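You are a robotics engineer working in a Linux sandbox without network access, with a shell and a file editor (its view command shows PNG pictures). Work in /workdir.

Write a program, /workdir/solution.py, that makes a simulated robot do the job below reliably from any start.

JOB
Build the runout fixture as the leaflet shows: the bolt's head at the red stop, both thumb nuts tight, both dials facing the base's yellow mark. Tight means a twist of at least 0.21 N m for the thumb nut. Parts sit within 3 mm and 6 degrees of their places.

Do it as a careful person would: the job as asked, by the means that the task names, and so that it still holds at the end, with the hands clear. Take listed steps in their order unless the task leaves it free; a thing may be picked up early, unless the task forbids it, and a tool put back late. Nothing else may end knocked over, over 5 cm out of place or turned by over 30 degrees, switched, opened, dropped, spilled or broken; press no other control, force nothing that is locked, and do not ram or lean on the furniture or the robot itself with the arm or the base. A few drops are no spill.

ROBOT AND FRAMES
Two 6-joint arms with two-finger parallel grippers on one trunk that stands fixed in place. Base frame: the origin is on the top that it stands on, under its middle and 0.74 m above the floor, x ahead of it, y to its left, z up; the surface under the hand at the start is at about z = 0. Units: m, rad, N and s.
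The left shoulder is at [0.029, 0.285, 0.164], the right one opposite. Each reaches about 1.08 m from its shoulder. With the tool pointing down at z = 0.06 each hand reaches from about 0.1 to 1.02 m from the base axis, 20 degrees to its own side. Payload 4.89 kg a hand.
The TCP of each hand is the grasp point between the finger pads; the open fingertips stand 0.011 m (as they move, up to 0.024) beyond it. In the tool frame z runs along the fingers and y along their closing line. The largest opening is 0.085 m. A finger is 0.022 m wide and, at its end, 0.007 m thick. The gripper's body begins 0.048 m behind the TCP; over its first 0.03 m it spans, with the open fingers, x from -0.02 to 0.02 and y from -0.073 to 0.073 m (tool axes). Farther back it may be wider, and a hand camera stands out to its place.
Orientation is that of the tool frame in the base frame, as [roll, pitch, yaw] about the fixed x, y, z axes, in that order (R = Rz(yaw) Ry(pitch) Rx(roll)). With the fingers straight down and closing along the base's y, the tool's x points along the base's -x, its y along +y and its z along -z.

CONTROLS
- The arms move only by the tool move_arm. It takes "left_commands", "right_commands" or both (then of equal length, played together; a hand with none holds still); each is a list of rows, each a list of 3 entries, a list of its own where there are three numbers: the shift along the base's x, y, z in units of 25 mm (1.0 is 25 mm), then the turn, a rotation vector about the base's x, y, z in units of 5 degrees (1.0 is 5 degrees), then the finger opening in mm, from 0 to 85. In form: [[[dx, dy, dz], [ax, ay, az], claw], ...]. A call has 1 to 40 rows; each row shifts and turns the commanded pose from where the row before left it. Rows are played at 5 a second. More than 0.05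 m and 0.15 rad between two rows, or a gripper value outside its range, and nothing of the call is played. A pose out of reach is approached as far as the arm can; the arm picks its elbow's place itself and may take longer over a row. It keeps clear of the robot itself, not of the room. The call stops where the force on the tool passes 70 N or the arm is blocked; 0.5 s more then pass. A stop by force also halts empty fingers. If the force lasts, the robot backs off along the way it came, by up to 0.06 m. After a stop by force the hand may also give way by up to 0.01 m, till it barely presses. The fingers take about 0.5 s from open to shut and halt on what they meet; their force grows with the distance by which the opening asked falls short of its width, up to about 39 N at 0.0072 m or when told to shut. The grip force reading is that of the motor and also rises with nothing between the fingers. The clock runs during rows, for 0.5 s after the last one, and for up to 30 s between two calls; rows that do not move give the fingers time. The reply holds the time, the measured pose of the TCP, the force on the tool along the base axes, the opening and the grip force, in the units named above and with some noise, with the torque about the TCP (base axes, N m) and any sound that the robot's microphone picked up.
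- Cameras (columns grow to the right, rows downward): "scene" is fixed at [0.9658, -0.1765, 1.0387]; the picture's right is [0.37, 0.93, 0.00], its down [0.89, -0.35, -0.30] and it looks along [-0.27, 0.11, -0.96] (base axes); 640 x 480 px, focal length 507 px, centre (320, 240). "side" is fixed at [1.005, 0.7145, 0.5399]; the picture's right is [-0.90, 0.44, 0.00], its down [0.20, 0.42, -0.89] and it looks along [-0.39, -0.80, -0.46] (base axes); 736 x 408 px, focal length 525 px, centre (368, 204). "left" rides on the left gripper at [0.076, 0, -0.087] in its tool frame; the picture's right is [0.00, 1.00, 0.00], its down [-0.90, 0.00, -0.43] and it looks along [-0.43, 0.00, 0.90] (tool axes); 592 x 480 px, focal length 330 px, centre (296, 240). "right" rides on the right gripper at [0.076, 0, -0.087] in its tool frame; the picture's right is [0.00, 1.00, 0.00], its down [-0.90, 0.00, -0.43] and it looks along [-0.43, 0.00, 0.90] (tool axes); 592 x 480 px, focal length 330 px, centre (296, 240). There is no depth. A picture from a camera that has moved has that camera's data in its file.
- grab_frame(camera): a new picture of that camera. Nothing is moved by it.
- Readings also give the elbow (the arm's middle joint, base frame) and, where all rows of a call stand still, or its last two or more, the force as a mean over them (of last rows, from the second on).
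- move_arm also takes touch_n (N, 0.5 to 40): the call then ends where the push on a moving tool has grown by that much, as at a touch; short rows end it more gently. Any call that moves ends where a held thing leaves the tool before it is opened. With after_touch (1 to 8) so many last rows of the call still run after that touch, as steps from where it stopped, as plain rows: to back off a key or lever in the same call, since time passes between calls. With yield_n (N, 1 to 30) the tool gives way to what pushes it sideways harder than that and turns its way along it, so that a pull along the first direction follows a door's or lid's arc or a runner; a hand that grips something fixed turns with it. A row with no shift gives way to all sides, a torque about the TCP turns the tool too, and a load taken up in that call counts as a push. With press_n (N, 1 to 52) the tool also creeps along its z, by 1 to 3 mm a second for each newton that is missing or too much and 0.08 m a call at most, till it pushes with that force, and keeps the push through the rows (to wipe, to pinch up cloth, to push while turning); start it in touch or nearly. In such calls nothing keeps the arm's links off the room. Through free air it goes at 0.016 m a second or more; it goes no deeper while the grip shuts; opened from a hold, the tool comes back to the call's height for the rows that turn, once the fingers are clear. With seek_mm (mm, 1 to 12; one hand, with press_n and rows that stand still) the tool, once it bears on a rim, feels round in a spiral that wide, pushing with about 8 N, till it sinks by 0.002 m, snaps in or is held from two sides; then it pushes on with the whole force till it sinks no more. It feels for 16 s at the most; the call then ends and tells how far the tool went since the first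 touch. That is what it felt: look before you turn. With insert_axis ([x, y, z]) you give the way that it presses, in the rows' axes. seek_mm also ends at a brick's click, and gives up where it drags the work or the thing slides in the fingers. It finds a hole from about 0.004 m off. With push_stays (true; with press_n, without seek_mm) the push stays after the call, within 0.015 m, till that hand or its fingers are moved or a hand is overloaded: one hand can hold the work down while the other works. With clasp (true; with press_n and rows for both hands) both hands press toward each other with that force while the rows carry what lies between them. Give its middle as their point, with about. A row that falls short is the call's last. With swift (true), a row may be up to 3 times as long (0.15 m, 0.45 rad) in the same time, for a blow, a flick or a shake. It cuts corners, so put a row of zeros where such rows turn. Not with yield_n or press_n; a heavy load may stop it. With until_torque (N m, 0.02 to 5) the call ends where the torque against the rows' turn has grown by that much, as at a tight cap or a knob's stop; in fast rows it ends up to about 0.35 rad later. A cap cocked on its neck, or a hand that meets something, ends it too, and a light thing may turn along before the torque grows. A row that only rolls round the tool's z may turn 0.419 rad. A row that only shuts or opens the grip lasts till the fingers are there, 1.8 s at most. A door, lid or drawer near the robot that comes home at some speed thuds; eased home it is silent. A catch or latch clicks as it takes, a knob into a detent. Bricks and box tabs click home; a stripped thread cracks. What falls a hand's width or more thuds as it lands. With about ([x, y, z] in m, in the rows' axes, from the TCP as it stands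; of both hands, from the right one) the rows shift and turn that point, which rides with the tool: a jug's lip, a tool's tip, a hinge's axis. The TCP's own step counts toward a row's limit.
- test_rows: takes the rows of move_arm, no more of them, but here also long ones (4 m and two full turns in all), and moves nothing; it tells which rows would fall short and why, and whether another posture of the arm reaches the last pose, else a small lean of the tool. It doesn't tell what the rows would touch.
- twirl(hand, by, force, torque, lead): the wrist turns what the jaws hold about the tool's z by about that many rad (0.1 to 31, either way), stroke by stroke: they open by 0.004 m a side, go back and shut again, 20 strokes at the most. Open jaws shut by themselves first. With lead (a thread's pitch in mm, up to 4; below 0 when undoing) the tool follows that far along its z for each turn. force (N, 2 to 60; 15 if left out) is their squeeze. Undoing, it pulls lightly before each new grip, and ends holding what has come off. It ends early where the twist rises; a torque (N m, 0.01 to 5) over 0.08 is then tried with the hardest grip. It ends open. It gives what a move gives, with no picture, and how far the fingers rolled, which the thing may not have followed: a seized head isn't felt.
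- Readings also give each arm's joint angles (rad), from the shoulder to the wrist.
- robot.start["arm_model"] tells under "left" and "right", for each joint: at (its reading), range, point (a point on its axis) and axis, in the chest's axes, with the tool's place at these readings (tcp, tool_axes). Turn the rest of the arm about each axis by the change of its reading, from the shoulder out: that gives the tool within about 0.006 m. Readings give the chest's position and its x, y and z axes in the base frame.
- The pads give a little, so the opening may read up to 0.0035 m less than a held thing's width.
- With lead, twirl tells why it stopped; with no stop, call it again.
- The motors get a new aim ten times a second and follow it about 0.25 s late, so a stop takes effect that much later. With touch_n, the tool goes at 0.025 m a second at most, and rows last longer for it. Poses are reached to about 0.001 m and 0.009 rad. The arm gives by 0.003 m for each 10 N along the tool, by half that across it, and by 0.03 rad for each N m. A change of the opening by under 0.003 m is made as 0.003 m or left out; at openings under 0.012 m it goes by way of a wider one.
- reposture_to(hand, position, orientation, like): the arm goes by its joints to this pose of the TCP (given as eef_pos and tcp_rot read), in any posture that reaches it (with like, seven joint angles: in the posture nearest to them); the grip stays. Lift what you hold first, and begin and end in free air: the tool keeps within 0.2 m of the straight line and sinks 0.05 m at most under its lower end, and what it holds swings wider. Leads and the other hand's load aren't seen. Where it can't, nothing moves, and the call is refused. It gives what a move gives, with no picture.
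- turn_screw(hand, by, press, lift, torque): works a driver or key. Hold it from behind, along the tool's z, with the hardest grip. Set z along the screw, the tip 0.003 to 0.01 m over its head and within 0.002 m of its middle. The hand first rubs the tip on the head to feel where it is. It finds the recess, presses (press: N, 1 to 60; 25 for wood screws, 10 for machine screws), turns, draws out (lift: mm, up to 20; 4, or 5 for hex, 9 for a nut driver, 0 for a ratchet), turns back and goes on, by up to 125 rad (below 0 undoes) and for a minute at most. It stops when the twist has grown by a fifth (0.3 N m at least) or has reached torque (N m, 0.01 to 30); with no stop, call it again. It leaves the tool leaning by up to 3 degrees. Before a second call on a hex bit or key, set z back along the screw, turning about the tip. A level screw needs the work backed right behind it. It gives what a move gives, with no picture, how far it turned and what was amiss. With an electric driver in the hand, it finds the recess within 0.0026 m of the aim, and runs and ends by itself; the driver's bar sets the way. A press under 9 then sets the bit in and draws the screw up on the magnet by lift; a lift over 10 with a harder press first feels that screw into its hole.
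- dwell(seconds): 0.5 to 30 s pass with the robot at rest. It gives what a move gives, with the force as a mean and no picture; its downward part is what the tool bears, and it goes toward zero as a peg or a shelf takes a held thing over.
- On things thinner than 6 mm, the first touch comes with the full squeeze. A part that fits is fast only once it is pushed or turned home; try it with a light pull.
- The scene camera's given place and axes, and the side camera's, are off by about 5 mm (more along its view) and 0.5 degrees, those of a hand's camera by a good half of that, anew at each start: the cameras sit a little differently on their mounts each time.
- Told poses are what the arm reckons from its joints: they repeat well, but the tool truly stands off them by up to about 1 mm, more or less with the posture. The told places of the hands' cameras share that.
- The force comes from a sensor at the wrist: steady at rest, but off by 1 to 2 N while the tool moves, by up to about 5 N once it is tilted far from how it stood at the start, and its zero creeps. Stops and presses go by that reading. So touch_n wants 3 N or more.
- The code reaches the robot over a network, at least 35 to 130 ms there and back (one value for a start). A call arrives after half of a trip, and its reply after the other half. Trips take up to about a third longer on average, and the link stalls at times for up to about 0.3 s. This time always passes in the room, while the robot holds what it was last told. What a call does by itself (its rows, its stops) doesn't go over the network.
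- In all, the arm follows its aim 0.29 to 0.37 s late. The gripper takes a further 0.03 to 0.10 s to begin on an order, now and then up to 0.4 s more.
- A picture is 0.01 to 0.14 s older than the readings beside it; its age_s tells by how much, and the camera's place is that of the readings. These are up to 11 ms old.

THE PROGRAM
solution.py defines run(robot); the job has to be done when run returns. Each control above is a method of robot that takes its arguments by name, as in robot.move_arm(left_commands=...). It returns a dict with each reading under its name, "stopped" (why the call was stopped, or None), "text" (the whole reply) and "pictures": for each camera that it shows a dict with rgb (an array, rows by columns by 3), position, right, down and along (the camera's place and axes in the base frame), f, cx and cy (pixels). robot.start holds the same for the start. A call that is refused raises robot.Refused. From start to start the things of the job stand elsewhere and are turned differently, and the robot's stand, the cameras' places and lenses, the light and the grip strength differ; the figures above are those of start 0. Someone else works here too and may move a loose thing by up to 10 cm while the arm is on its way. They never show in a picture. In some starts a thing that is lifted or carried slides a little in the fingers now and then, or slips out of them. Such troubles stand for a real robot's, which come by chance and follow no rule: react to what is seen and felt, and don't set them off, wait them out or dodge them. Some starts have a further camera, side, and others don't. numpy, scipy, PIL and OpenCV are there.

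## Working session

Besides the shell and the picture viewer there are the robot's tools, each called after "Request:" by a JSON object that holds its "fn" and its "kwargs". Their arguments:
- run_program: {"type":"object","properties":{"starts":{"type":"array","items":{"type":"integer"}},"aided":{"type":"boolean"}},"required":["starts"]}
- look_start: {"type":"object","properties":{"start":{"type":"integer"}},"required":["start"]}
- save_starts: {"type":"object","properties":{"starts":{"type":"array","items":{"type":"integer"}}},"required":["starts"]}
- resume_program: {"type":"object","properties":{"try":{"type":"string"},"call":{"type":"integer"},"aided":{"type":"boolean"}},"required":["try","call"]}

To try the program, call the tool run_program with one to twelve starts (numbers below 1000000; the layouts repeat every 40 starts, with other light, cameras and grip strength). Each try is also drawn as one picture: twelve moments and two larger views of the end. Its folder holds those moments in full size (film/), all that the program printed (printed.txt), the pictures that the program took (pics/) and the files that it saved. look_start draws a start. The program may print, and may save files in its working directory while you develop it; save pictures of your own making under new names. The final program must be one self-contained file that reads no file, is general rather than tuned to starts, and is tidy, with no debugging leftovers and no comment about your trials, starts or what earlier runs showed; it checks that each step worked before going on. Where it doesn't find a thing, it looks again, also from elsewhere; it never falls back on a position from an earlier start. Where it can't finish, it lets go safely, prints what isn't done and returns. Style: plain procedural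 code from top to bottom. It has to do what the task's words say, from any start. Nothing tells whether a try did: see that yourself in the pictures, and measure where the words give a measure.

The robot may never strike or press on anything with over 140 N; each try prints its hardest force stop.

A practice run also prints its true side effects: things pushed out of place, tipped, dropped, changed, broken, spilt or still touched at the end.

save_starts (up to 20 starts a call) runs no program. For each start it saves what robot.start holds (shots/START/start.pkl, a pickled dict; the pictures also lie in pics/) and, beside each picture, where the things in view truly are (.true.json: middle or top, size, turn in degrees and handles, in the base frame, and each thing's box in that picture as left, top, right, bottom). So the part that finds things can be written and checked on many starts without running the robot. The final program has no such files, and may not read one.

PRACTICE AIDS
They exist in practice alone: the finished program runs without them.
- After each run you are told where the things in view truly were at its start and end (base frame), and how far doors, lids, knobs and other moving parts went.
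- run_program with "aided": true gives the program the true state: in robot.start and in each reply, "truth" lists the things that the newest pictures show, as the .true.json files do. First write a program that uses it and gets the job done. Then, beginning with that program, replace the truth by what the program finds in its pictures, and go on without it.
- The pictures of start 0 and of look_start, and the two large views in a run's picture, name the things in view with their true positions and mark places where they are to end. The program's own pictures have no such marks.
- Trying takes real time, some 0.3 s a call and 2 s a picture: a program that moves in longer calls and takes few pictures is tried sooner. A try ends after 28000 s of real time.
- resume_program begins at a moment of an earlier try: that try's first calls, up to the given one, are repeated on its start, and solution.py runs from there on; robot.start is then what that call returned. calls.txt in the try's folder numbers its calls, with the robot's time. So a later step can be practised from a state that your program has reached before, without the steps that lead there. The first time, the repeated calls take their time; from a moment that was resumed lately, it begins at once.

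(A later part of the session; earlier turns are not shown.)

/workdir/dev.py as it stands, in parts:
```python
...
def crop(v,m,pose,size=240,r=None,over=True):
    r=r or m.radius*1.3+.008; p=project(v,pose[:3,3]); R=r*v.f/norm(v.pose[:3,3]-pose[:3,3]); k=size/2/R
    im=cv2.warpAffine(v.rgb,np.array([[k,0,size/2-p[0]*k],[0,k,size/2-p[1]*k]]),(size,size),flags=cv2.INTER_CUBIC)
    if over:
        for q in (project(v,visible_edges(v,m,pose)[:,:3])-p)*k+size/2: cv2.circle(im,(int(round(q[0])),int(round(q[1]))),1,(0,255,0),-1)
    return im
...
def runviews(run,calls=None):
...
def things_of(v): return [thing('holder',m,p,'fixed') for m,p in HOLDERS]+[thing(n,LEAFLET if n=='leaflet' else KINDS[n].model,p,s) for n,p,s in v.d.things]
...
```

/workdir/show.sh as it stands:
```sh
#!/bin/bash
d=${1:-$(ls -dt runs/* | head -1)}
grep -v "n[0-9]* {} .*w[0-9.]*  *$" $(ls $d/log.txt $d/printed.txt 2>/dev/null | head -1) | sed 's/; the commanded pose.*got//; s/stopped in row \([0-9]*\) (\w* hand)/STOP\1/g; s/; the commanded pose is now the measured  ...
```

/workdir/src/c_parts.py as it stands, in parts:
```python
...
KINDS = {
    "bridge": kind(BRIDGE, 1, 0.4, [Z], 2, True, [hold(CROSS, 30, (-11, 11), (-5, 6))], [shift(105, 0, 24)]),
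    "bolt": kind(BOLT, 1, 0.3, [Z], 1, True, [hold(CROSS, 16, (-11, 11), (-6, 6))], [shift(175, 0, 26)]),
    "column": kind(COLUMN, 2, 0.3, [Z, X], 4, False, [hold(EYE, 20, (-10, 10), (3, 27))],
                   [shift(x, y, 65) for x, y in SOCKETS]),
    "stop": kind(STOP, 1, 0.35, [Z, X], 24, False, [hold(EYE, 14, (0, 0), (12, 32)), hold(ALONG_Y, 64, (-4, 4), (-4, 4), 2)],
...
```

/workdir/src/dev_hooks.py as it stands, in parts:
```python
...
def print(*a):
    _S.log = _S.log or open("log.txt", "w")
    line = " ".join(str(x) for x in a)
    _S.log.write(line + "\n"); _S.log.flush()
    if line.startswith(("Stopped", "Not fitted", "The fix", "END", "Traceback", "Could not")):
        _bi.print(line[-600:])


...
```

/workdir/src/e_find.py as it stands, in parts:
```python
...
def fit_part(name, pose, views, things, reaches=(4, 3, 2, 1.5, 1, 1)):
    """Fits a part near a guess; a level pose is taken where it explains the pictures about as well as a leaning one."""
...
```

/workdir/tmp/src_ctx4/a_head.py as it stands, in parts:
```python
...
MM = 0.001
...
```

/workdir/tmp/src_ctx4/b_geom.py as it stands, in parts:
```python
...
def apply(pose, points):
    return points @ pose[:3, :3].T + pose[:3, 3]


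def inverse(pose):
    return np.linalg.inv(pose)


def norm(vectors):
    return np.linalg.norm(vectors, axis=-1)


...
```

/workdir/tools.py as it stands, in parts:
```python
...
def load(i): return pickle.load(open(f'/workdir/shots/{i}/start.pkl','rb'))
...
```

View /workdir/tmp/a.png

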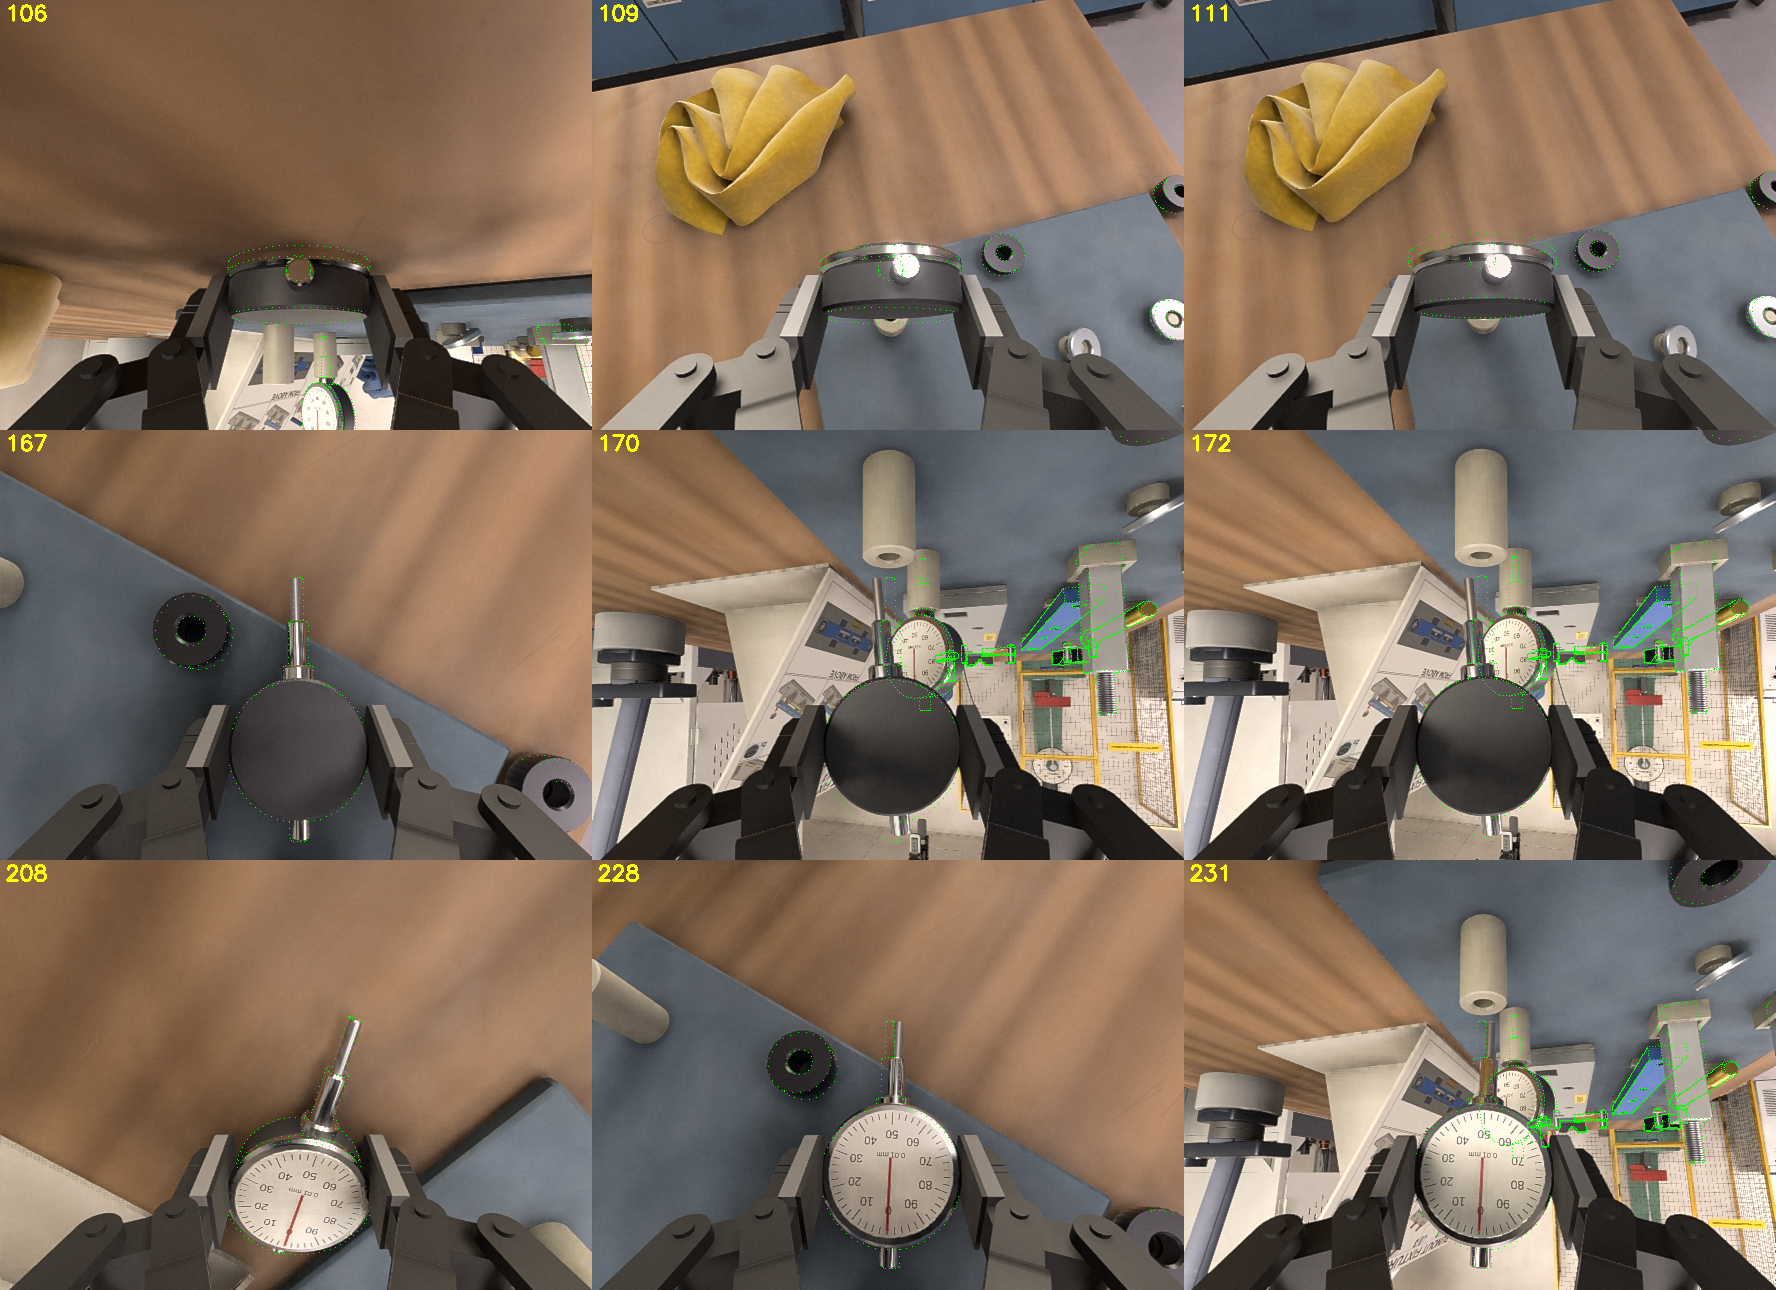

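```bash
cd /workdir && cat > t24.py <<'E'
from dev import *
import json
for s in sys.argv[1:]:
    D=pickle.load(open(f'runs/{s}/views.pkl','rb'))
    for d in D:
        if d['load']=='dial':
            T=d['truth']; T=T['things'] if isinstance(T,dict) else T
            held=d['told']@inverse(d['grip']); c=apply(held,np.array([0,0,-.01625]))
            ts=[t for t in T if t['name']=='dial gauge' and norm(np.array(t['centre'])-c)<.04]
            print(s,d['call'],'w',round(d['width'],1),'exp tilt',round(np.degrees(np.arccos(held[2,2]))),[( ((np.array(t['centre'])-c)@held[:3,:3]*1000).round(1),t['tilt'],t['yaw'],[k for k in t if k not in('name','centre','size','yaw','tilt','foot_top_z','box')]) for t in ts], 'facing',round(np.degrees(np.arctan2(held[1,0],held[0,0]))))
E
python t24.py 019_start14 019_start8 019_start0 019_start19 019_start4 019_start2
```

```text
019_start14 88 w 54.1 exp tilt 75 [(array([-0.7, -0.1,  0.3]), 75, -165.0, [])] facing 153
019_start14 91 w 54.1 exp tilt 0 [(array([-1. , -0.1,  1.3]), 1, -152.0, [])] facing 120
019_start14 106 w 54.1 exp tilt 90 [] facing 8
019_start14 109 w 52.8 exp tilt 0 [] facing 75
019_start14 111 w 52.8 exp tilt 0 [] facing 75
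019_start14 147 w 51.8 exp tilt 124 [] facing -101
019_start14 150 w 49.9 exp tilt 90 [] facing -140
019_start14 152 w 49.9 exp tilt 90 [] facing 86
019_start14 167 w 54.1 exp tilt 90 [(array([-1.5,  0.5, -0.2]), 90, 30.0, [])] facing -120
019_start14 170 w 53.1 exp tilt 0 [] facing -105
019_start14 172 w 53.1 exp tilt 0 [] facing -105
019_start14 208 w 51.8 exp tilt 90 [(array([ 1.5,  0.2, -0.4]), 90, -155.0, [])] facing 156
019_start14 211 w 51.8 exp tilt 90 [] facing -147
019_start14 213 w 51.8 exp tilt 90 [] facing -112
019_start14 228 w 54.1 exp tilt 93 [(array([ 3.4, -1.4, -0.6]), 90, -150.0, [])] facing 2
019_start14 231 w 54.1 exp tilt 0 [] facing 75
019_start8 88 w 53.6 exp tilt 102 [(array([2.6, 0.8, 0.3]), 102, 54.0, [])] facing 179
019_start8 91 w 53.6 exp tilt 90 [(array([3.2, 0.5, 0.4]), 90, 0.0, [])] facing 159
019_start8 106 w 54.1 exp tilt 89 [(array([4.5, 0.7, 0.5]), 90, 0.0, [])] facing -26
019_start8 109 w 54.1 exp tilt 0 [(array([4.3, 1. , 0.1]), 1, -2.0, [])] facing -90
019_start8 126 w 54.1 exp tilt 90 [] facing -49
019_start8 129 w 54.1 exp tilt 0 [] facing 0
019_start8 131 w 54.1 exp tilt 0 [] facing 0
019_start8 484 w 53.6 exp tilt 2 [(array([-1.8,  0.4,  1.5]), 0, -2.0, [])] facing -91
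019_start8 487 w 53.6 exp tilt 90 [(array([-1.8,  0.2,  1.2]), 88, -30.0, [])] facing -15
019_start8 502 w 53.6 exp tilt 90 [(array([ 3.3, -0.3,  0.5]), 90, -30.0, [])] facing -117
019_start8 528 w 53.6 exp tilt 89 [(array([2.8, 0.1, 1. ]), 90, -29.0, [])] facing -115
019_start8 531 w 53.6 exp tilt 0 [(array([ 2.4, -0.3, -0. ]), 1, -15.0, [])] facing -105
019_start8 547 w 53.6 exp tilt 0 [(array([ 1.2, -0. ,  0.5]), 2, -14.0, [])] facing -104
019_start8 550 w 53.6 exp tilt 90 [(array([ 0.5, -1.1,  0.8]), 90, -32.0, [])] facing 143
019_start8 565 w 54.1 exp tilt 90 [(array([3.8, 0. , 1.1]), 90, -32.0, [])] facing 172
019_start8 568 w 54.1 exp tilt 0 [(array([2.9, 0.1, 0.6]), 0, -14.0, [])] facing -105
019_start8 583 w 54.1 exp tilt 0 [(array([ 0.5, -0.1,  0.5]), 0, -14.0, [])] facing -103
019_start8 586 w 54.1 exp tilt 90 [(array([0.5, 0.2, 0.3]), 90, -30.0, [])] facing -64
019_start8 601 w 53.6 exp tilt 90 [(array([ 1.3, -0.3,  1. ]), 90, -30.0, [])] facing 123
019_start8 604 w 53.6 exp tilt 0 [(array([0.4, 0.2, 0.5]), 1, -15.0, [])] facing -105
019_start8 619 w 54.1 exp tilt 0 [(array([0.7, 0.2, 0.6]), 0, -15.0, [])] facing -103
019_start8 622 w 54.1 exp tilt 90 [(array([0. , 0.8, 0.4]), 90, -30.0, [])] facing -130
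019_start8 637 w 54.1 exp tilt 89 [(array([ 2.9, -0.5,  0.4]), 90, -30.0, [])] facing -106
019_start8 640 w 54.1 exp tilt 0 [(array([1.7, 0.1, 0.5]), 1, -15.0, [])] facing -105
019_start8 656 w 54.1 exp tilt 0 [(array([0.5, 0.3, 0.6]), 1, -15.0, [])] facing -103
019_start8 659 w 54.1 exp tilt 90 [(array([0.6, 0.5, 0.8]), 89, -31.0, [])] facing -121
019_start8 674 w 53.6 exp tilt 90 [(array([3. , 0.1, 0.2]), 90, -31.0, [])] facing 28
019_start8 677 w 53.6 exp tilt 0 [(array([2.4, 0.5, 0.3]), 0, -15.0, [])] facing -105
019_start8 693 w 54.1 exp tilt 0 [(array([ 0.8, -0.3,  0.6]), 0, -15.0, [])] facing -104
019_start8 696 w 54.1 exp tilt 90 [(array([ 0.5, -0.5,  0.6]), 90, -30.0, [])] facing -19
019_start8 711 w 53.6 exp tilt 90 [(array([ 3. , -0.2,  0.4]), 90, -30.0, [])] facing -83
019_start8 714 w 53.6 exp tilt 0 [(array([ 2.4, -0.2,  0.5]), 0, -15.0, [])] facing -105
019_start8 729 w 53.6 exp tilt 0 [(array([0.4, 0.6, 0.6]), 0, -15.0, [])] facing -105
019_start8 732 w 53.6 exp tilt 90 [(array([-0.4,  0.1,  0.9]), 90, -30.0, [])] facing -119
019_start8 747 w 53.6 exp tilt 90 [(array([3.3, 0. , 0.8]), 90, -30.0, [])] facing -11
019_start8 750 w 53.6 exp tilt 0 [(array([2.8, 0.3, 1.1]), 0, -15.0, [])] facing -105
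019_start8 766 w 53.6 exp tilt 0 [(array([-0.7,  0.1,  0.6]), 0, -14.0, [])] facing -103
019_start8 769 w 53.6 exp tilt 90 [(array([-0.1,  0.3,  0.1]), 90, -30.0, [])] facing -145
019_start8 784 w 54.1 exp tilt 90 [(array([ 2.9, -0.2,  0.8]), 90, -30.0, [])] facing -36
019_start8 787 w 54.1 exp tilt 0 [(array([2.1, 0.5, 0.7]), 0, -16.0, [])] facing -105
019_start8 803 w 53.6 exp tilt 0 [(array([ 1. , -0.3,  0.5]), 0, -15.0, [])] facing -104
019_start8 806 w 53.6 exp tilt 90 [(array([1.7, 0.4, 0.3]), 92, -30.0, [])] facing -163
019_start8 808 w 53.6 exp tilt 90 [(array([2.7, 0.7, 2.4]), 93, -30.0, [])] facing 11
019_start8 823 w 53.6 exp tilt 89 [(array([2.9, 0.5, 0.3]), 90, -29.0, [])] facing -130
019_start8 826 w 53.6 exp tilt 0 [(array([2.6, 0.5, 0.7]), 1, -15.0, [])] facing -105
019_start8 842 w 53.6 exp tilt 0 [(array([0. , 0.3, 0.6]), 0, -15.0, [])] facing -104
019_start8 845 w 53.6 exp tilt 90 [(array([-0.1, -0.4,  0.6]), 90, -30.0, [])] facing 110
019_start8 860 w 53.6 exp tilt 90 [(array([2.8, 0.5, 0.1]), 90, -30.0, [])] facing -10
019_start8 863 w 53.6 exp tilt 0 [(array([ 2.1, -0.2, -0.7]), 0, -15.0, [])] facing -105
019_start8 865 w 53.6 exp tilt 0 [(array([6.2, 0.1, 2. ]), 7, -15.0, [])] facing -105
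019_start0 95 w 53.6 exp tilt 103 [(array([ 3.1, -0.1, -1.7]), 102, -59.0, [])] facing 1
019_start0 98 w 53.6 exp tilt 0 [(array([ 3. , -0.4, -1.6]), 1, -16.0, [])] facing -105
019_start0 119 w 52.2 exp tilt 90 [] facing 47
019_start0 122 w 52.2 exp tilt 0 [] facing -16
019_start0 573 w 19.2 exp tilt 0 [(array([ 0.3, -1. ,  1.1]), 0, -15.0, [])] facing -104
019_start0 576 w 19.2 exp tilt 0 [(array([-0.4,  0.1,  0.9]), 0, 90.0, [])] facing 0
019_start0 591 w 18.9 exp tilt 0 [] facing -16
019_start0 594 w 18.9 exp tilt 0 [] facing 0
019_start19 89 w 53.5 exp tilt 90 [(array([ 1.1, -0.8,  0.2]), 90, -130.0, [])] facing -131
019_start19 92 w 53.5 exp tilt 0 [(array([-0. , -0.4, -0. ]), 1, -15.0, [])] facing -105
019_start19 133 w 50.8 exp tilt 90 [] facing -129
019_start19 136 w 50.8 exp tilt 0 [] facing -90
019_start19 555 w 18.8 exp tilt 1 [(array([ 0. , -0.7,  1. ]), 1, -14.0, [])] facing -105
019_start19 558 w 18.8 exp tilt 0 [(array([-0.7, -0.3,  1.1]), 0, 90.0, [])] facing 0
019_start19 573 w 18.8 exp tilt 0 [] facing -87
019_start19 576 w 18.8 exp tilt 0 [] facing 0
019_start4 88 w 52.8 exp tilt 69 [] facing 99
019_start4 91 w 52.8 exp tilt 0 [] facing 0
019_start4 108 w 56.0 exp tilt 105 [(array([3.9, 1.8, 0.5]), 104, -31.0, [])] facing 33
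019_start4 111 w 56.0 exp tilt 90 [(array([3.8, 1.5, 0.7]), 90, -147.0, [])] facing -1
019_start4 131 w 53.6 exp tilt 94 [(array([ 3.6, -1.3, -0.3]), 90, -148.0, [])] facing -42
019_start4 134 w 53.6 exp tilt 0 [(array([ 4. , -0.3, -0.2]), 4, -14.0, [])] facing -105
019_start4 507 w 18.9 exp tilt 0 [(array([0.7, 0.9, 0. ]), 0, -13.0, [])] facing -103
019_start4 510 w 18.9 exp tilt 0 [(array([-1. , -0.9, -6.2]), 1, 90.0, [])] facing 0
019_start4 512 w 18.9 exp tilt 0 [(array([-0.7, -1.2, -1. ]), 1, 90.0, [])] facing 0
019_start4 527 w 18.9 exp tilt 1 [] facing 2
019_start4 530 w 18.9 exp tilt 0 [] facing 0
019_start2 88 w 52.0 exp tilt 90 [(array([ 0.8,  0.2, -0.3]), 90, -67.0, [])] facing -72
019_start2 91 w 52.0 exp tilt 0 [(array([-0. , -0.1, -0.6]), 1, 15.0, [])] facing -75
019_start2 107 w 52.0 exp tilt 88 [] facing -92
019_start2 111 w 52.0 exp tilt 0 [] facing 90
```

```bash
cd /workdir && ./show.sh runs/019_start14 200 | sed -n '305,400p'
```

```text
 #527 t954 slide 0.63 bridge at[-0.9 0. 12.5] d[0. 0. 0.] r[0. 0. 0.] s0.64
 #528 t958 l n11 {'touch_n': 4} at[ 0.7 -1.3 118.6] err[ 0.7 -0.4 3.1] F[-0.2 -0.8 -2.5] T[ 9. -1. 4.] g35.7 w30.1 STOP11: touch 
 #528 t958 lowered bridge at[ 0.7 -1.3 118.6] d[ 0.7 -0.4 0.1] r[-0.1 0.2 -0.1] s28.00
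 #531 t961 glance bridge at[ 0.7 -0.7 105.3] d[ 0. -0.2 -0.8] r[-0.2 0. 0. ] s0.65
CHECKPOINT call 531 done 13 t961 cpu203 missing []
 #537 t970 located washer at[170.2 265. 20. ] d[ 0.4 -0.2 0. ] r[-0. -0. 3.3] s0.54
plan washer left True 1.3 0.0 0.0 26 40 42 [-0. 0. 18.]
 #539 t972 glance washer at[169.5 263.2 23.2] d[-0.8 -1.8 3.2] r[ 0.1 0.6 -1.8] s0.54
 #540 t975 l n7 {'touch_n': 4} at[169.9 265.2 34.1] err[-0.3 0.2 -0.2] F[-0.5 -0.3 -0.1] T[ 5. -5. 3.] g0.0 w40.3 
 #545 t983 slide 0.57 washer at[ 0.1 0. 14.8] d[ 0.1 0. -0.2] r[0. 0. 0.] s0.57
 #545 t983 slide 0.57 washer at[-0.2 0. 15.2] d[-0.2 0. 0.3] r[ 0. -0.5 0. ] s0.57
 #546 t985 l n6 {'touch_n': 4} at[ -0.2 -129.8 136.5] err[-0.2 0.2 4.5] F[-0.2 -0.3 0.9] T[7. 2. 3.] g35.8 w25.6 STOP6: touch 
 #546 t985 lowered washer at[ -0.2 -129.8 136.5] d[-0.2 0.2 1.5] r[ 0.2 -0. -0.2] s10.00
 #547 t988 l n8 {'press_n': 16, 'yield_n': 1.5} at[ 0.1 -130. 136.3] err[ 0.3 -0.2 -0.2] F[-1.5 0.3 17. ] T[16. 2. 6.] g35.8 w25.6 
 #547 t988 pressed washer at[ 0.1 -130. 136.3] d[0.1 0. 1.3] r[-0. -0.3 -0.2] s0.00
 #549 t991 l n4 {} at[ -0.9 -128.8 153.5] err[-0.9 1.2 -8.8] F[-0.3 0. -0.3] T[ 1. -2. 1.] g0.0 w41.6 
 #550 t991 glance washer at[ -0.1 -131.8 116.8] d[-0.1 -1.8 2.8] r[ 6.4 1.3 -3.1] s0.56
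CHECKPOINT call 550 done 14 t991 cpu206 missing []
 #556 t1002 located washer at[105.3 262.6 19.4] d[ 1.1 -1. 0.2] r[-1.3 -2.7 7.1] s0.47
plan washer left True 1.7 32.0 0.0 26 40 42 [-6. 0. 18.]
 #558 t1005 glance washer at[104.8 262.9 23.9] d[-0.5 0.3 4.6] r[-0.5 4.1 -1.1] s0.58
 #559 t1008 l n9 {'touch_n': 4} at[109.8 260.1 35.5] err[ 0.3 -0.8 1.4] F[-1.6 -0.8 1. ] T[ 9. -22. -8.] g0.1 w41.6 STOP9: touch 
 #563 t1013 l n12 {} at[110. 260.5 167.1] err[114.1 128.1 9.4] F[-1.9 -0.8 0.3] T[ 12. -24. -9.] g28.3 w0.0 STOP4: the held thing left the tool STOP4: the held thing left the tool
Trying again: the washer slipped out of the fingers.
 (at #563 t1013)
 #576 t1033 found washer at[140.2 214.3 12. ] d[0. 0. 0.] r[0. 0. 0.] s0.63 up[-0. -0. 1.]
CHECKPOINT call 576 done 14 t1033 cpu210 missing []
 #582 t1041 located washer at[140.2 214.9 10.9] d[-0. 0.6 -1.1] r[ 12.2 3.7 -133.2] s0.54
Trying again: the washer leaves no room for the fingers.
 (at #582 t1041)
 #595 t1062 found washer at[140.3 214.6 12. ] d[0. 0. 0.] r[0. 0. 0.] s0.59 up[-0. -0. 1.]
CHECKPOINT call 595 done 14 t1062 cpu213 missing []
 #601 t1069 located washer at[140.4 214.9 11.3] d[ 0.1 0.2 -0.7] r[ 13.9 2.7 -142.3] s0.55
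Trying again: the washer leaves no room for the fingers.
 (at #601 t1069)
 #614 t1089 found washer at[140.3 214.5 12. ] d[0. 0. 0.] r[0. 0. 0.] s0.56 up[-0. -0. 1.]
CHECKPOINT call 614 done 14 t1089 cpu216 missing []
 #620 t1096 located washer at[140.4 214.8 11.1] d[ 0.1 0.3 -0.9] r[ 15. 2.1 -148.4] s0.54
Trying again: the washer leaves no room for the fingers.
 (at #620 t1096)
 #633 t1117 found washer at[140.2 214.7 12. ] d[0. 0. 0.] r[0. 0. 0.] s0.53 up[-0. -0. 1.]
CHECKPOINT call 633 done 14 t1117 cpu219 missing []
 #639 t1124 located washer at[140.4 215. 10.6] d[ 0.2 0.3 -1.4] r[ 15. 3.5 -138.2] s0.53
Trying again: the washer leaves no room for the fingers.
 (at #639 t1124)
 #652 t1145 found washer at[140.3 214.6 12. ] d[0. 0. 0.] r[0. 0. 0.] s0.49 up[-0. -0. 1.]
CHECKPOINT call 652 done 14 t1145 cpu223 missing []
 #658 t1152 located washer at[140.2 214.9 12. ] d[-0.1 0.3 0. ] r[-0. 0. -5.5] s0.53
plan washer left True 2.3 0.0 0.0 26 42 42 [-6. 0. 24.]
 #660 t1154 glance washer at[137.6 214.5 15.6] d[-2.6 -0.4 3.6] r[-0.4 -1.6 -1.2] s0.53
 #661 t1156 l n5 {'touch_n': 4} at[134.2 214.7 32.9] err[-0. 0. 0.6] F[-0.3 -0.3 1.3] T[ 7. -1. 2.] g0.1 w41.9 
 #666 t1163 slide 0.61 washer at[-6.2 0. 23.1] d[-0.5 0. 0.6] r[0. 0. 0.] s0.61
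 #666 t1163 slide 0.61 washer at[-6.4 0. 23.4] d[-0.7 0. 0.9] r[ 0. -0.3 0. ] s0.61
 #667 t1165 l n6 {'touch_n': 4} at[ -5.8 130. 139.3] err[-0.1 -0. -0.2] F[-0.3 -0.2 -0.2] T[ 3. -5. 2.] g35.7 w27.5 
 #667 t1165 lowered washer at[ -5.8 130. 139.3] d[-0.1 -0. -3.2] r[ 0.1 -0.1 0. ] s10.00
 #670 t1168 glance washer at[ -1.9 129.9 116. ] d[-1.9 -0.1 2. ] r[ 4.6 -4.6 0.7] s0.53
CHECKPOINT call 670 done 15 t1168 cpu225 missing []
 #676 t1176 located nut at[ 75. 338.5 18. ] d[-0.1 0.7 -0. ] r[-0. 0. 4.2] s0.52
plan nut left True 0.7 0.0 0.0 28 44 44 [ 0. 0. 18.]
 #678 t1179 glance nut at[ 73.7 338.2 20.5] d[-1.2 -0.3 2.5] r[-0.9 -1.5 0.4] s0.51
 #679 t1181 l n5 {'touch_n': 6} at[ 75.5 338.6 36.2] err[ 0.5 0.1 -0.2] F[-0.8 0.1 -0.4] T[ 0. -10. 3.] g0.1 w42.2 
 #684 t1190 slide 0.57 nut at[ 0. 0. 18.7] d[-0.3 0. 0.4] r[0. 0. 0.] s0.56
 #684 t1190 slide 0.57 nut at[ 0.1 0. 18.5] d[-0.1 0. 0.3] r[0. 0.2 0. ] s0.58
 #685 t1192 l n5 {'touch_n': 4} at[ -0.3 -129.9 150.8] err[-0.6 0.1 4. ] F[ 0.8 -0.8 0.2] T[ 4. -1. 3.] g35.7 w30.1 STOP5: touch 
 #685 t1192 lowered nut at[ -0.3 -129.9 150.8] d[-0.6 0.1 1. ] r[ 0. -0.3 0.1] s4.50
 #686 t1212 twirled 4.992 None w44.8 nut at[ 0.7 -130.1 149.5] d[0. 0. 0.] r[0. 0. 0.] s0.00
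 #689 t1214 glance nut at[ 0.9 -129.2 133.7] d[0.2 0.5 2.5] r[-3.3 2.6 1.6] s0.49
CHECKPOINT call 689 done 16 t1214 cpu227 missing []
 #695 t1224 located nut at[234.2 351.2 8. ] d[0.3 0.1 0. ] r[ 0. -0. -1.8] s0.49
plan nut left True 0.6 0.0 0.0 28 44 44 [-6. 0. 18.]
 #697 t1226 glance nut at[234.3 351.5 8.6] d[0.1 0.3 0.6] r[-0.4 0.5 2. ] s0.43
 #698 t1228 l n5 {'touch_n': 6} at[238.7 354.8 27.1] err[-0.4 0.3 0.7] F[-0.3 -0.1 -0.2] T[ 3. -3. 3.] g0.0 w44.8 
 #703 t1235 slide 0.54 nut at[-5.8 0. 19.1] d[-0. 0. 0.] r[0. 0. 0.] s0.54
 #703 t1235 slide 0.54 nut at[-5.9 0. 19.3] d[-0.2 0. 0.2] r[ 0. -0.1 0. ] s0.54
 #704 t1237 l n5 {'touch_n': 4} at[ 5.4 133.2 151.8] err[0.4 0.3 4.2] F[-0.3 -0.5 0.2] T[ 4. -6. 3.] g36.0 w30.1 STOP5: touch 
 #704 t1237 lowered nut at[ 5.4 133.2 151.8] d[0.4 0.3 1.2] r[-0.3 0.1 0. ] s4.50
 #705 t1265 twirled 4.992 None w44.8 nut at[ 3. 132.3 150.2] d[0. 0. 0.] r[0. 0. 0.] s0.00
 #713 t1274 located nut at[ 0.9 129.5 132.2] d[-3.9 2.9 1.1] r[19.1 19.2 55.9] s0.26
Trying again: the nut is not where it was.
 (at #713 t1274)
Stopped: dev: too many setbacks.
TRUE dowel pin [-19.1 62. 35.2] 1 -126
TRUE dowel pin [20.9 61.9 35.2] 1 10
TRUE dowel pin [ 20.8 -62.1 35.2] 0 -83
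TRUE dowel pin [-19.2 -62. 35.2] 2 84
TRUE riser block [-0.1 61.9 36.2] 0 90
TRUE vee block [ 0.8 -62.1 56.2] 0 90
TRUE riser block [ 0.8 -62.1 36.2] 0 90
TRUE vee block [ 0.9 61.9 56.2] 0 90
TRUE end stop [ -0.2 -101.1 50.2] 0 97
TRUE long test bolt [ 0.9 -8.1 67.2] 90 180
TRUE gauge bridge [ -0.1 -0.1 106.2] 0 90
TRUE square column [ -0. 129.9 73.2] 0 90
TRUE thick washer [ 0.8 -130.1 114.2] 0 86
TRUE square column [ 0.8 -130.1 73.2] 0 179
TRUE thick washer [ -0. 129.9 114.2] 0 -15
```

```bash
cd /workdir && ./show.sh runs/019_start8 200 | grep -v "glance\|slide\|n[0-9]* {" | sed -n '/#39[0-9] t/,$p' | awk 'NR<62 || NR>135' | cut -c1-170
```

```text
 #396 t653 located column at[170.4 196.6 65. ] d[ 0.2 -0.6 0. ] r[ 0. -0. -3.2] s0.41
plan column left True 0.3 0.0 0.0 20 36 36 [ 0. 0. 21.]
Trying again: the column slipped out of the fingers.
 (at #403 t664)
 #416 t684 found column at[103.8 160.9 23.8] d[0. 0. 0.] r[0. 0. 0.] s0.42 up[ 1. -0. -0.2]
CHECKPOINT call 416 done 11 t684 cpu126 missing []
 #422 t694 located stop at[ 0.3 -99.3 49.8] d[ 0.3 0.7 -0.2] r[ 0.7 0.3 -0.4] s0.57
 #428 t700 located bolt at[ 0.4 -6.7 67.1] d[0.4 1. 0.1] r[-0.3 5.2 0. ] s0.52
 #435 t715 located column at[ -0.5 -129.9 72.8] d[-0.5 0.1 -0.2] r[ 0.1 1.2 -0.4] s0.40
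 #441 t722 located bolt at[ 0.6 -7.1 66.8] d[ 0.2 -0.4 -0.3] r[ 0.4 -1.3 0.1] s0.55
plan bolt right True 0.2 4.0 0.0 16 32 32 [-0. -0. 10.]
 #450 t736 lowered bolt at[ 0.4 -6. 76.7] d[ 0.4 0.4 -0.1] r[-0. 0.1 0.1] s26.11
CHECKPOINT call 454 done 11 t740 cpu129 missing []
 #461 t758 located washer at[100.1 265.3 20. ] d[0.3 0.8 0. ] r[-0. 0. 7.1] s0.45
plan washer left False 5.2 0.0 0.0 26 42 42 [-0. 0. 24.]
 #470 t772 lowered washer at[134. 317.8 34.5] d[ 0.5 -0.2 2.5] r[ 0.2 0.1 -0.1] s-0.00
CHECKPOINT call 473 done 11 t775 cpu138 missing []
 #479 t790 located dial at[-14.9 223.8 80.6] d[ 0.9 -1.5 -0.3] r[-1.4 0.8 -1. ] s0.41
plan dial left False 6.0 43.0 45.0 54 70 70 [ 6. 0. 15.]
 #488 t813 lowered dial at[175.6 114.3 37.3] d[-0.3 -0. 2.3] r[0.1 0.2 0.2] s-0.00
CHECKPOINT call 491 done 11 t816 cpu149 missing []
 #497 t824 located dial at[173.1 109.7 17.7] d[ 0.5 0.4 -4.1] r[ 0.2 -0.3 -0.3] s0.45
plan dial left True 3.4 37.0 52.0 54 70 70 [ 6. 0. 17.]
Trying again: the dial slipped out of the fingers.
 (at #504 t834)
 #517 t856 found dial at[175.8 113.1 19.5] d[0. 0. 0.] r[0. 0. 0.] s0.36 up[ 1. 0. -0.]
CHECKPOINT call 517 done 11 t856 cpu159 missing []
 #523 t870 located dial at[175.7 112.4 18.1] d[-0.1 -0.7 -1.4] r[ 0.7 -0.1 0.5] s0.48
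plan dial left True 3.2 44.0 45.0 54 70 70 [ 6. 0. 16.]
 #532 t889 lowered dial at[-18.8 208.8 105.5] d[ 0.4 -0.4 16.9] r[0.1 0.2 0.1] s36.00
 #533 t892 pressed dial at[-18.8 208.3 88.3] d[ 0.4 -0.9 -0.3] r[0.4 0. 0.3] s0.00
CHECKPOINT call 536 done 11 t896 cpu162 missing []
 #542 t906 located dial at[-14.4 225.4 81.5] d[0.2 1.3 0.2] r[-0.4 -0. 0.8] s0.39
plan dial left False 6.0 45.0 45.0 54 70 70 [ 6. 0. 15.]
 #551 t929 lowered dial at[175.9 115.6 34.9] d[-0.4 0.6 0.1] r[-0.1 -0.2 0. ] s-0.00
CHECKPOINT call 554 done 11 t932 cpu171 missing []
 #560 t940 located dial at[173.1 110. 17.1] d[ 0.5 0.2 -2.5] r[-0. -0.9 -1.6] s0.46
plan dial left True 3.6 37.0 52.0 54 70 70 [ 6. 0. 18.]
 #569 t960 lowered dial at[-19.4 206.5 88. ] d[ 0.4 -0.4 -0.6] r[0.1 0.1 0.2] s36.00
CHECKPOINT call 572 done 11 t963 cpu174 missing []
 #578 t974 located dial at[-14.5 224.5 81.5] d[ 0.1 -0.1 0.6] r[-0.1 -0.1 2.2] s0.37
plan dial left False 6.0 45.0 45.0 54 70 70 [ 6. 0. 15.]
 #587 t998 lowered dial at[176.3 114.8 36.1] d[0.1 0. 1. ] r[0.2 0.2 0.1] s-0.00
CHECKPOINT call 590 done 11 t1001 cpu184 missing []
 #596 t1010 located dial at[173.1 109.1 19.5] d[ 0. -0.3 -1. ] r[-0.2 -0.2 -0.7] s0.45
plan dial left True 2.9 45.0 45.0 54 70 70 [ 6. 0. 14.]
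 #605 t1030 lowered dial at[-19.3 211.3 87.4] d[-0.7 -0.2 -0.1] r[ 0.1 0.1 -0.1] s36.00
CHECKPOINT call 608 done 11 t1034 cpu187 missing []
 #614 t1044 located dial at[-15. 225. 81.5] d[0.7 0.1 0.1] r[-0.1 -0.1 2.1] s0.39
plan dial left False 6.0 45.0 45.0 54 70 70 [ 6. 0. 15.]
 #623 t1067 lowered dial at[174.7 115.2 35.6] d[-1.5 0.3 1. ] r[ 0.1 0.1 -0.2] s-0.00
CHECKPOINT call 626 done 11 t1070 cpu196 missing []
 #632 t1077 located dial at[171.8 110. 18.2] d[ 0.3 0.3 -2.3] r[ 0.4 -0.1 0.2] s0.45
plan dial left True 3.4 52.0 37.0 54 70 70 [ 6. 0. 17.]
 #641 t1097 lowered dial at[-18. 209.1 108.1] d[ 1. -0.8 15.8] r[0.1 0.4 0.3] s36.00
 #642 t1099 pressed dial at[-18.3 209. 92.3] d[ 0.7 -0.9 0. ] r[ 0.1 -0. -0.1] s0.00
CHECKPOINT call 645 done 11 t1104 cpu200 missing []
 #651 t1113 located dial at[-14.1 224.9 81.5] d[ 0.1 0.7 -0.1] r[-0.1 0. 1.7] s0.37
plan dial left False 6.0 45.0 45.0 54 70 70 [ 6. 0. 15.]
 #660 t1136 lowered dial at[175.9 113.4 35.8] d[-0.1 -1.1 1.2] r[ 0.2 0. -0. ] s-0.00
CHECKPOINT call 663 done 11 t1140 cpu209 missing []
CHECKPOINT call 1072 done 11 t1998 cpu565 missing ['dial']
Trying again: the column leaves no room for the fingers.
 (at #1072 t1998)
 #1085 t2043 found column at[104.6 160.8 23.6] d[0. 0. 0.] r[0. 0. 0.] s0.38 up[ 1. 0. -0.2]
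CHECKPOINT call 1085 done 11 t2043 cpu593 missing ['dial']
Trying again: the column leaves no room for the fingers.
 (at #1085 t2043)
 #1098 t2088 found column at[ 77.3 157.4 28.7] d[0. 0. 0.] r[0. 0. 0.] s0.51 up[1. 0. 0.2]
CHECKPOINT call 1098 done 11 t2088 cpu623 missing ['dial']
 #1104 t2120 located column at[ 77. 157.4 28.1] d[-0.3 0.1 -0.6] r[ 0.2 -0.5 -0.1] s0.46
plan column left False 5.5 20.0 60.0 20 36 36 [-13. 0. 18.]
 #1113 t2135 lowered column at[ 54.9 249.2 85.9] d[0.3 0.8 0.5] r[0. 0.1 0.2] s-0.00
CHECKPOINT call 1116 done 11 t2139 cpu625 missing ['dial']
 #1122 t2148 located column at[ 47.8 249.2 65. ] d[ 2.1 -0. -0.6] r[-0. -0.1 0.1] s0.42
plan column left True 0.3 0.0 0.0 20 36 36 [ 0. 0. 21.]
 #1131 t2162 lowered column at[ 0.5 130.1 95. ] d[ 0.1 0.1 -0.1] r[-0.1 -0.2 -0. ] s12.00
 #1136 t2170 pushed column at[ 0.3 129.9 152.3] d[ 0.3 -0.1 0.1] r[ 0.1 -0. 0. ] s24.00
CHECKPOINT call 1138 done 12 t2172 cpu627 missing ['dial']
 #1145 t2185 located bridge at[ 172.7 -288. 16. ] d[-0.2 -0.3 -0.1] r[-0.1 0.1 -0. ] s0.70
plan bridge right True 0.9 0.0 0.0 30 46 46 [ 0. -0. 19.]
 #1154 t2200 lowered bridge at[ -0.1 0.4 124.9] d[-0.1 -0. 0. ] r[-0. -0.1 -0.1] s28.00
CHECKPOINT call 1157 done 13 t2203 cpu629 missing ['dial']
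 #1164 t2216 located washer at[170.6 265.1 20. ] d[ 0.3 0.3 -0. ] r[-11.2 1.2 177.4] s0.49
plan washer left True 1.3 7.0 0.0 26 40 42 [-0. 0. 18.]
 #1173 t2231 lowered washer at[ -0.1 -129.5 136.5] d[0.4 0.5 0.5] r[-0.1 -0.1 -0.2] s10.00
CHECKPOINT call 1176 done 14 t2234 cpu631 missing ['dial']
 #1182 t2242 located nut at[172. 372.1 11.2] d[ 0.6 0.3 -2.2] r[-1.6 0.2 -0.9] s0.50
 #1182 t2242 located washer at[134.3 318.2 12. ] d[ 0.1 0.3 -2.5] r[-0.2 -0.1 8.2] s0.54
plan washer left True 2.2 0.0 0.0 26 42 42 [-0. 0. 24.]
 #1191 t2256 lowered washer at[ 0.4 130.2 139.1] d[ 0. 0.2 -3.4] r[-0.4 -0.4 0.2] s10.00
CHECKPOINT call 1194 done 15 t2259 cpu633 missing ['dial']
 #1200 t2267 located nut at[ 42.5 346.8 18. ] d[ 0.4 -0.3 -0. ] r[-0. -0. -3.8] s0.49
plan nut left True 0.7 0.0 0.0 28 44 44 [ 0. 0. 18.]
 #1209 t2281 lowered nut at[ -0. -129.9 150.9] d[0.4 0.1 1.2] r[ 0.1 -0.2 -0.1] s4.50
 #1210 t2301 twirled 4.992 None w43.7 nut at[ -0. -129.7 149. ] d[0. 0. 0.] r[0. 0. 0.] s0.00
CHECKPOINT call 1213 done 16 t2303 cpu635 missing ['dial']
 #1219 t2312 located nut at[171.5 371.3 12.4] d[-0.5 -0.8 1.2] r[ 2.4 -0.3 -1. ] s0.49
plan nut left True 1.6 41.0 0.0 28 44 44 [ 9. 0. 20.]
 #1228 t2327 lowered nut at[ -2.7 121.4 153.2] d[-0.4 -0. 1.3] r[ 0.1 -0.2 0.3] s4.50
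 #1229 t2355 twirled 4.992 None w42.099999999999994 nut at[ -0.7 127.9 152.3] d[0. 0. 0.] r[0. 0. 0.] s0.00
 #1237 t2364 located nut at[ -7.2 132.4 131.3] d[ 1.3 0.3 -0.6] r[ 5.6 -2.1 -142.2] s0.22
Trying again: the nut is not where it was.
 (at #1237 t2364)
Stopped: dev: too many setbacks.
TRUE dowel pin [-19.9 62.2 35.7] 0 115
TRUE dowel pin [-19.8 -61.8 35.7] 1 -8
TRUE dowel pin [ 20.2 -61.8 35.7] 3 -145
TRUE riser block [ 1.1 62.2 36.7] 0 -90
TRUE vee block [ 0.2 -60.8 56.7] 0 90
TRUE riser block [ 0.2 -60.8 36.7] 0 90
TRUE vee block [ 0.1 62.2 56.7] 0 -90
TRUE end stop [ 0.2 -99.8 50.7] 0 83
TRUE long test bolt [ 0.2 -7.8 67.7] 90 -180
TRUE gauge bridge [ 0.1 0.2 106.7] 0 90
TRUE square column [ 0. 130.2 73.7] 0 89
TRUE thick washer [ 0.2 -129.8 114.7] 0 93
TRUE square column [ 0.2 -129.8 73.7] 0 -1
TRUE thick washer [ 1. 130.2 114.7] 0 92
TRUE dial gauge [-28. 249.2 47.7] 131 29
TRUE dial gauge [-15.1 315.2 65.7] 0 90
Not fitted: nut, dial, dial.
END call 1240 t2369 cpu638 setbacks 9 mem 685 cores 2
```

View /workdir/runs/019_start8/film.png

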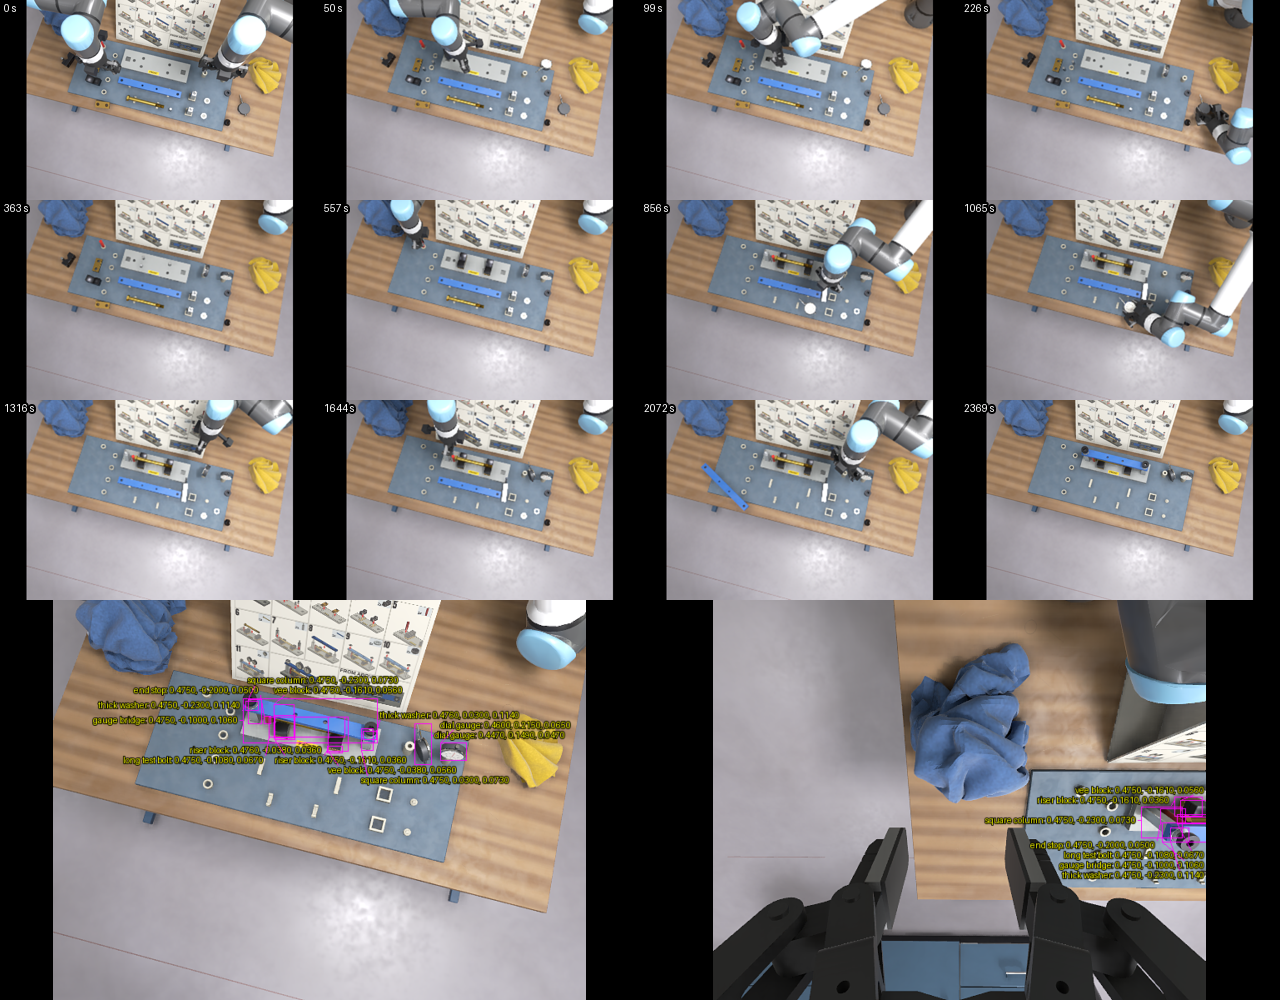

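```bash
cd /workdir
for s in 0 4 2 8 14 19; do stat -c '%y %n' runs/019_start$s/solution.py runs/019_start$s/state77.pkl runs/019_start$s/log.txt runs/019_start$s/pics/$(ls runs/019_start$s/pics | head -1) runs/019_start$s/film.png | cut -c12-19,36-; done; du -sh runs; df -h . | tail -1
```

```text
17:56:56 runs/019_start0/solution.py
18:01:49 runs/019_start0/state77.pkl
18:36:47 runs/019_start0/log.txt
00:00:00 runs/019_start0/pics/000_left.json
00:00:00 runs/019_start0/film.png
17:56:56 runs/019_start4/solution.py
18:01:32 runs/019_start4/state77.pkl
18:27:17 runs/019_start4/log.txt
00:00:00 runs/019_start4/pics/000_left.json
00:00:00 runs/019_start4/film.png
17:57:10 runs/019_start2/solution.py
18:11:55 runs/019_start2/state77.pkl
19:01:30 runs/019_start2/log.txt
00:00:00 runs/019_start2/pics/000_left.json
00:00:00 runs/019_start2/film.png
17:56:56 runs/019_start8/solution.py
18:00:53 runs/019_start8/state77.pkl
19:07:11 runs/019_start8/log.txt
00:00:00 runs/019_start8/pics/000_left.json
00:00:00 runs/019_start8/film.png
17:57:10 runs/019_start14/solution.py
18:01:09 runs/019_start14/state77.pkl
19:09:41 runs/019_start14/log.txt
00:00:00 runs/019_start14/pics/000_left.json
00:00:00 runs/019_start14/film.png
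17:56:56 runs/019_start19/solution.py
18:00:59 runs/019_start19/state77.pkl
18:27:05 runs/019_start19/log.txt
00:00:00 runs/019_start19/pics/000_left.json
00:00:00 runs/019_start19/film.png
1.7G	runs
/dev/vda        252G  3.7G   78G   5% /
```

```bash
cd /workdir && cat > t25.py <<'E'
from dev import *
# crops: run calls name
run=sys.argv[1]; calls=[int(c) for c in sys.argv[2].split(',')]; name=sys.argv[3]; at=np.array([float(x) for x in sys.argv[4].split(',')])*MM
V=runviews(run,set(calls)); vs=list(V.values()); T=things_of(vs[0]); part=min([t for t in T if t.name==name],key=lambda t:norm(t.pose[:3,3]-at))
pose,s=fit_part(name,part.pose,vs,[t for t in T if t is not part],(6,4,3,2,1.5,1,1)); print(pose[:3,3]*1000,pose[2,:3],s)
rows=[np.hstack([crop(v,KINDS[name].model,pose,400,r=KINDS[name].model.radius*.8+.006,over=o) for v in vs]) for o in (0,1)]
Image.fromarray(np.vstack(rows)).save('tmp/a.png')
E
python t25.py 019_start8 556,558,560 dial 173,110,19
```

```text
[173.1 110.   17.1] [1. 0. 0.] 0.4566112092904696
```

View /workdir/tmp/a.png

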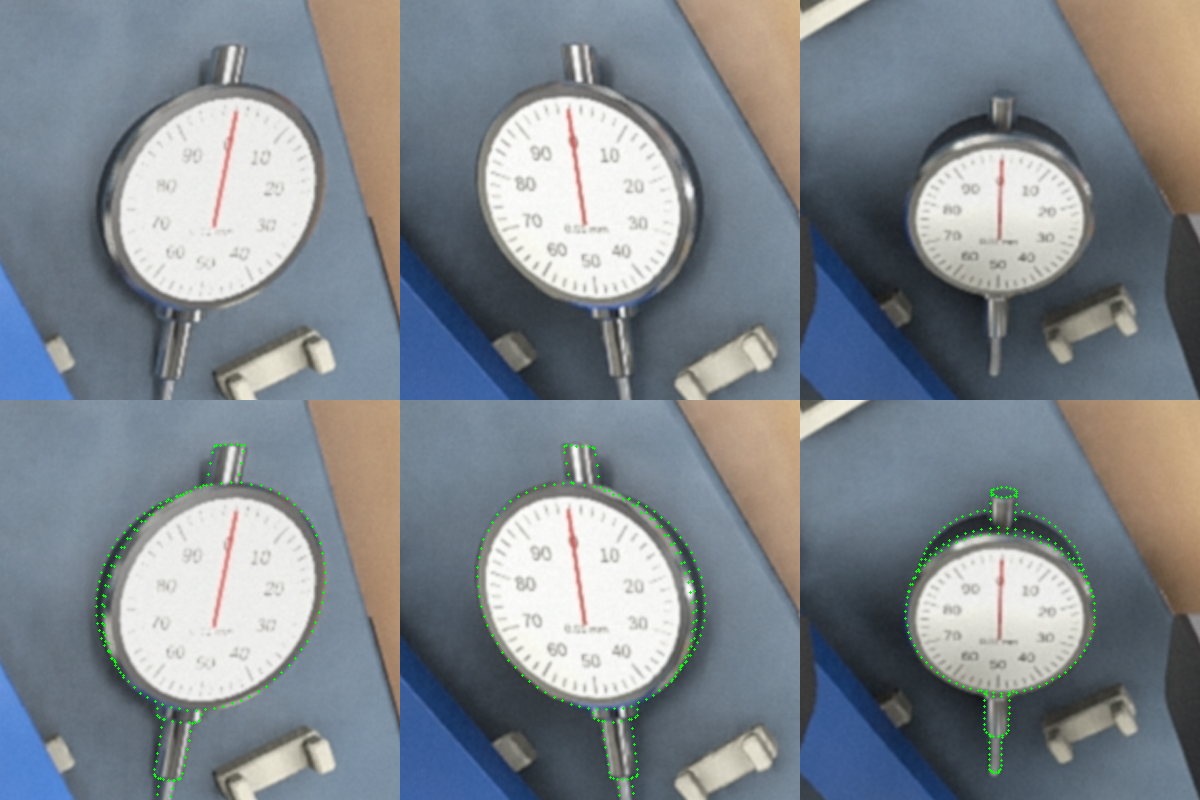

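```bash
cd /workdir && python t25.py 019_start14 578,580,582 washer 140,214,12
```

```text
[140.2 214.9  10.9] [-0.2  0.   1. ] 0.5375224702013907
```

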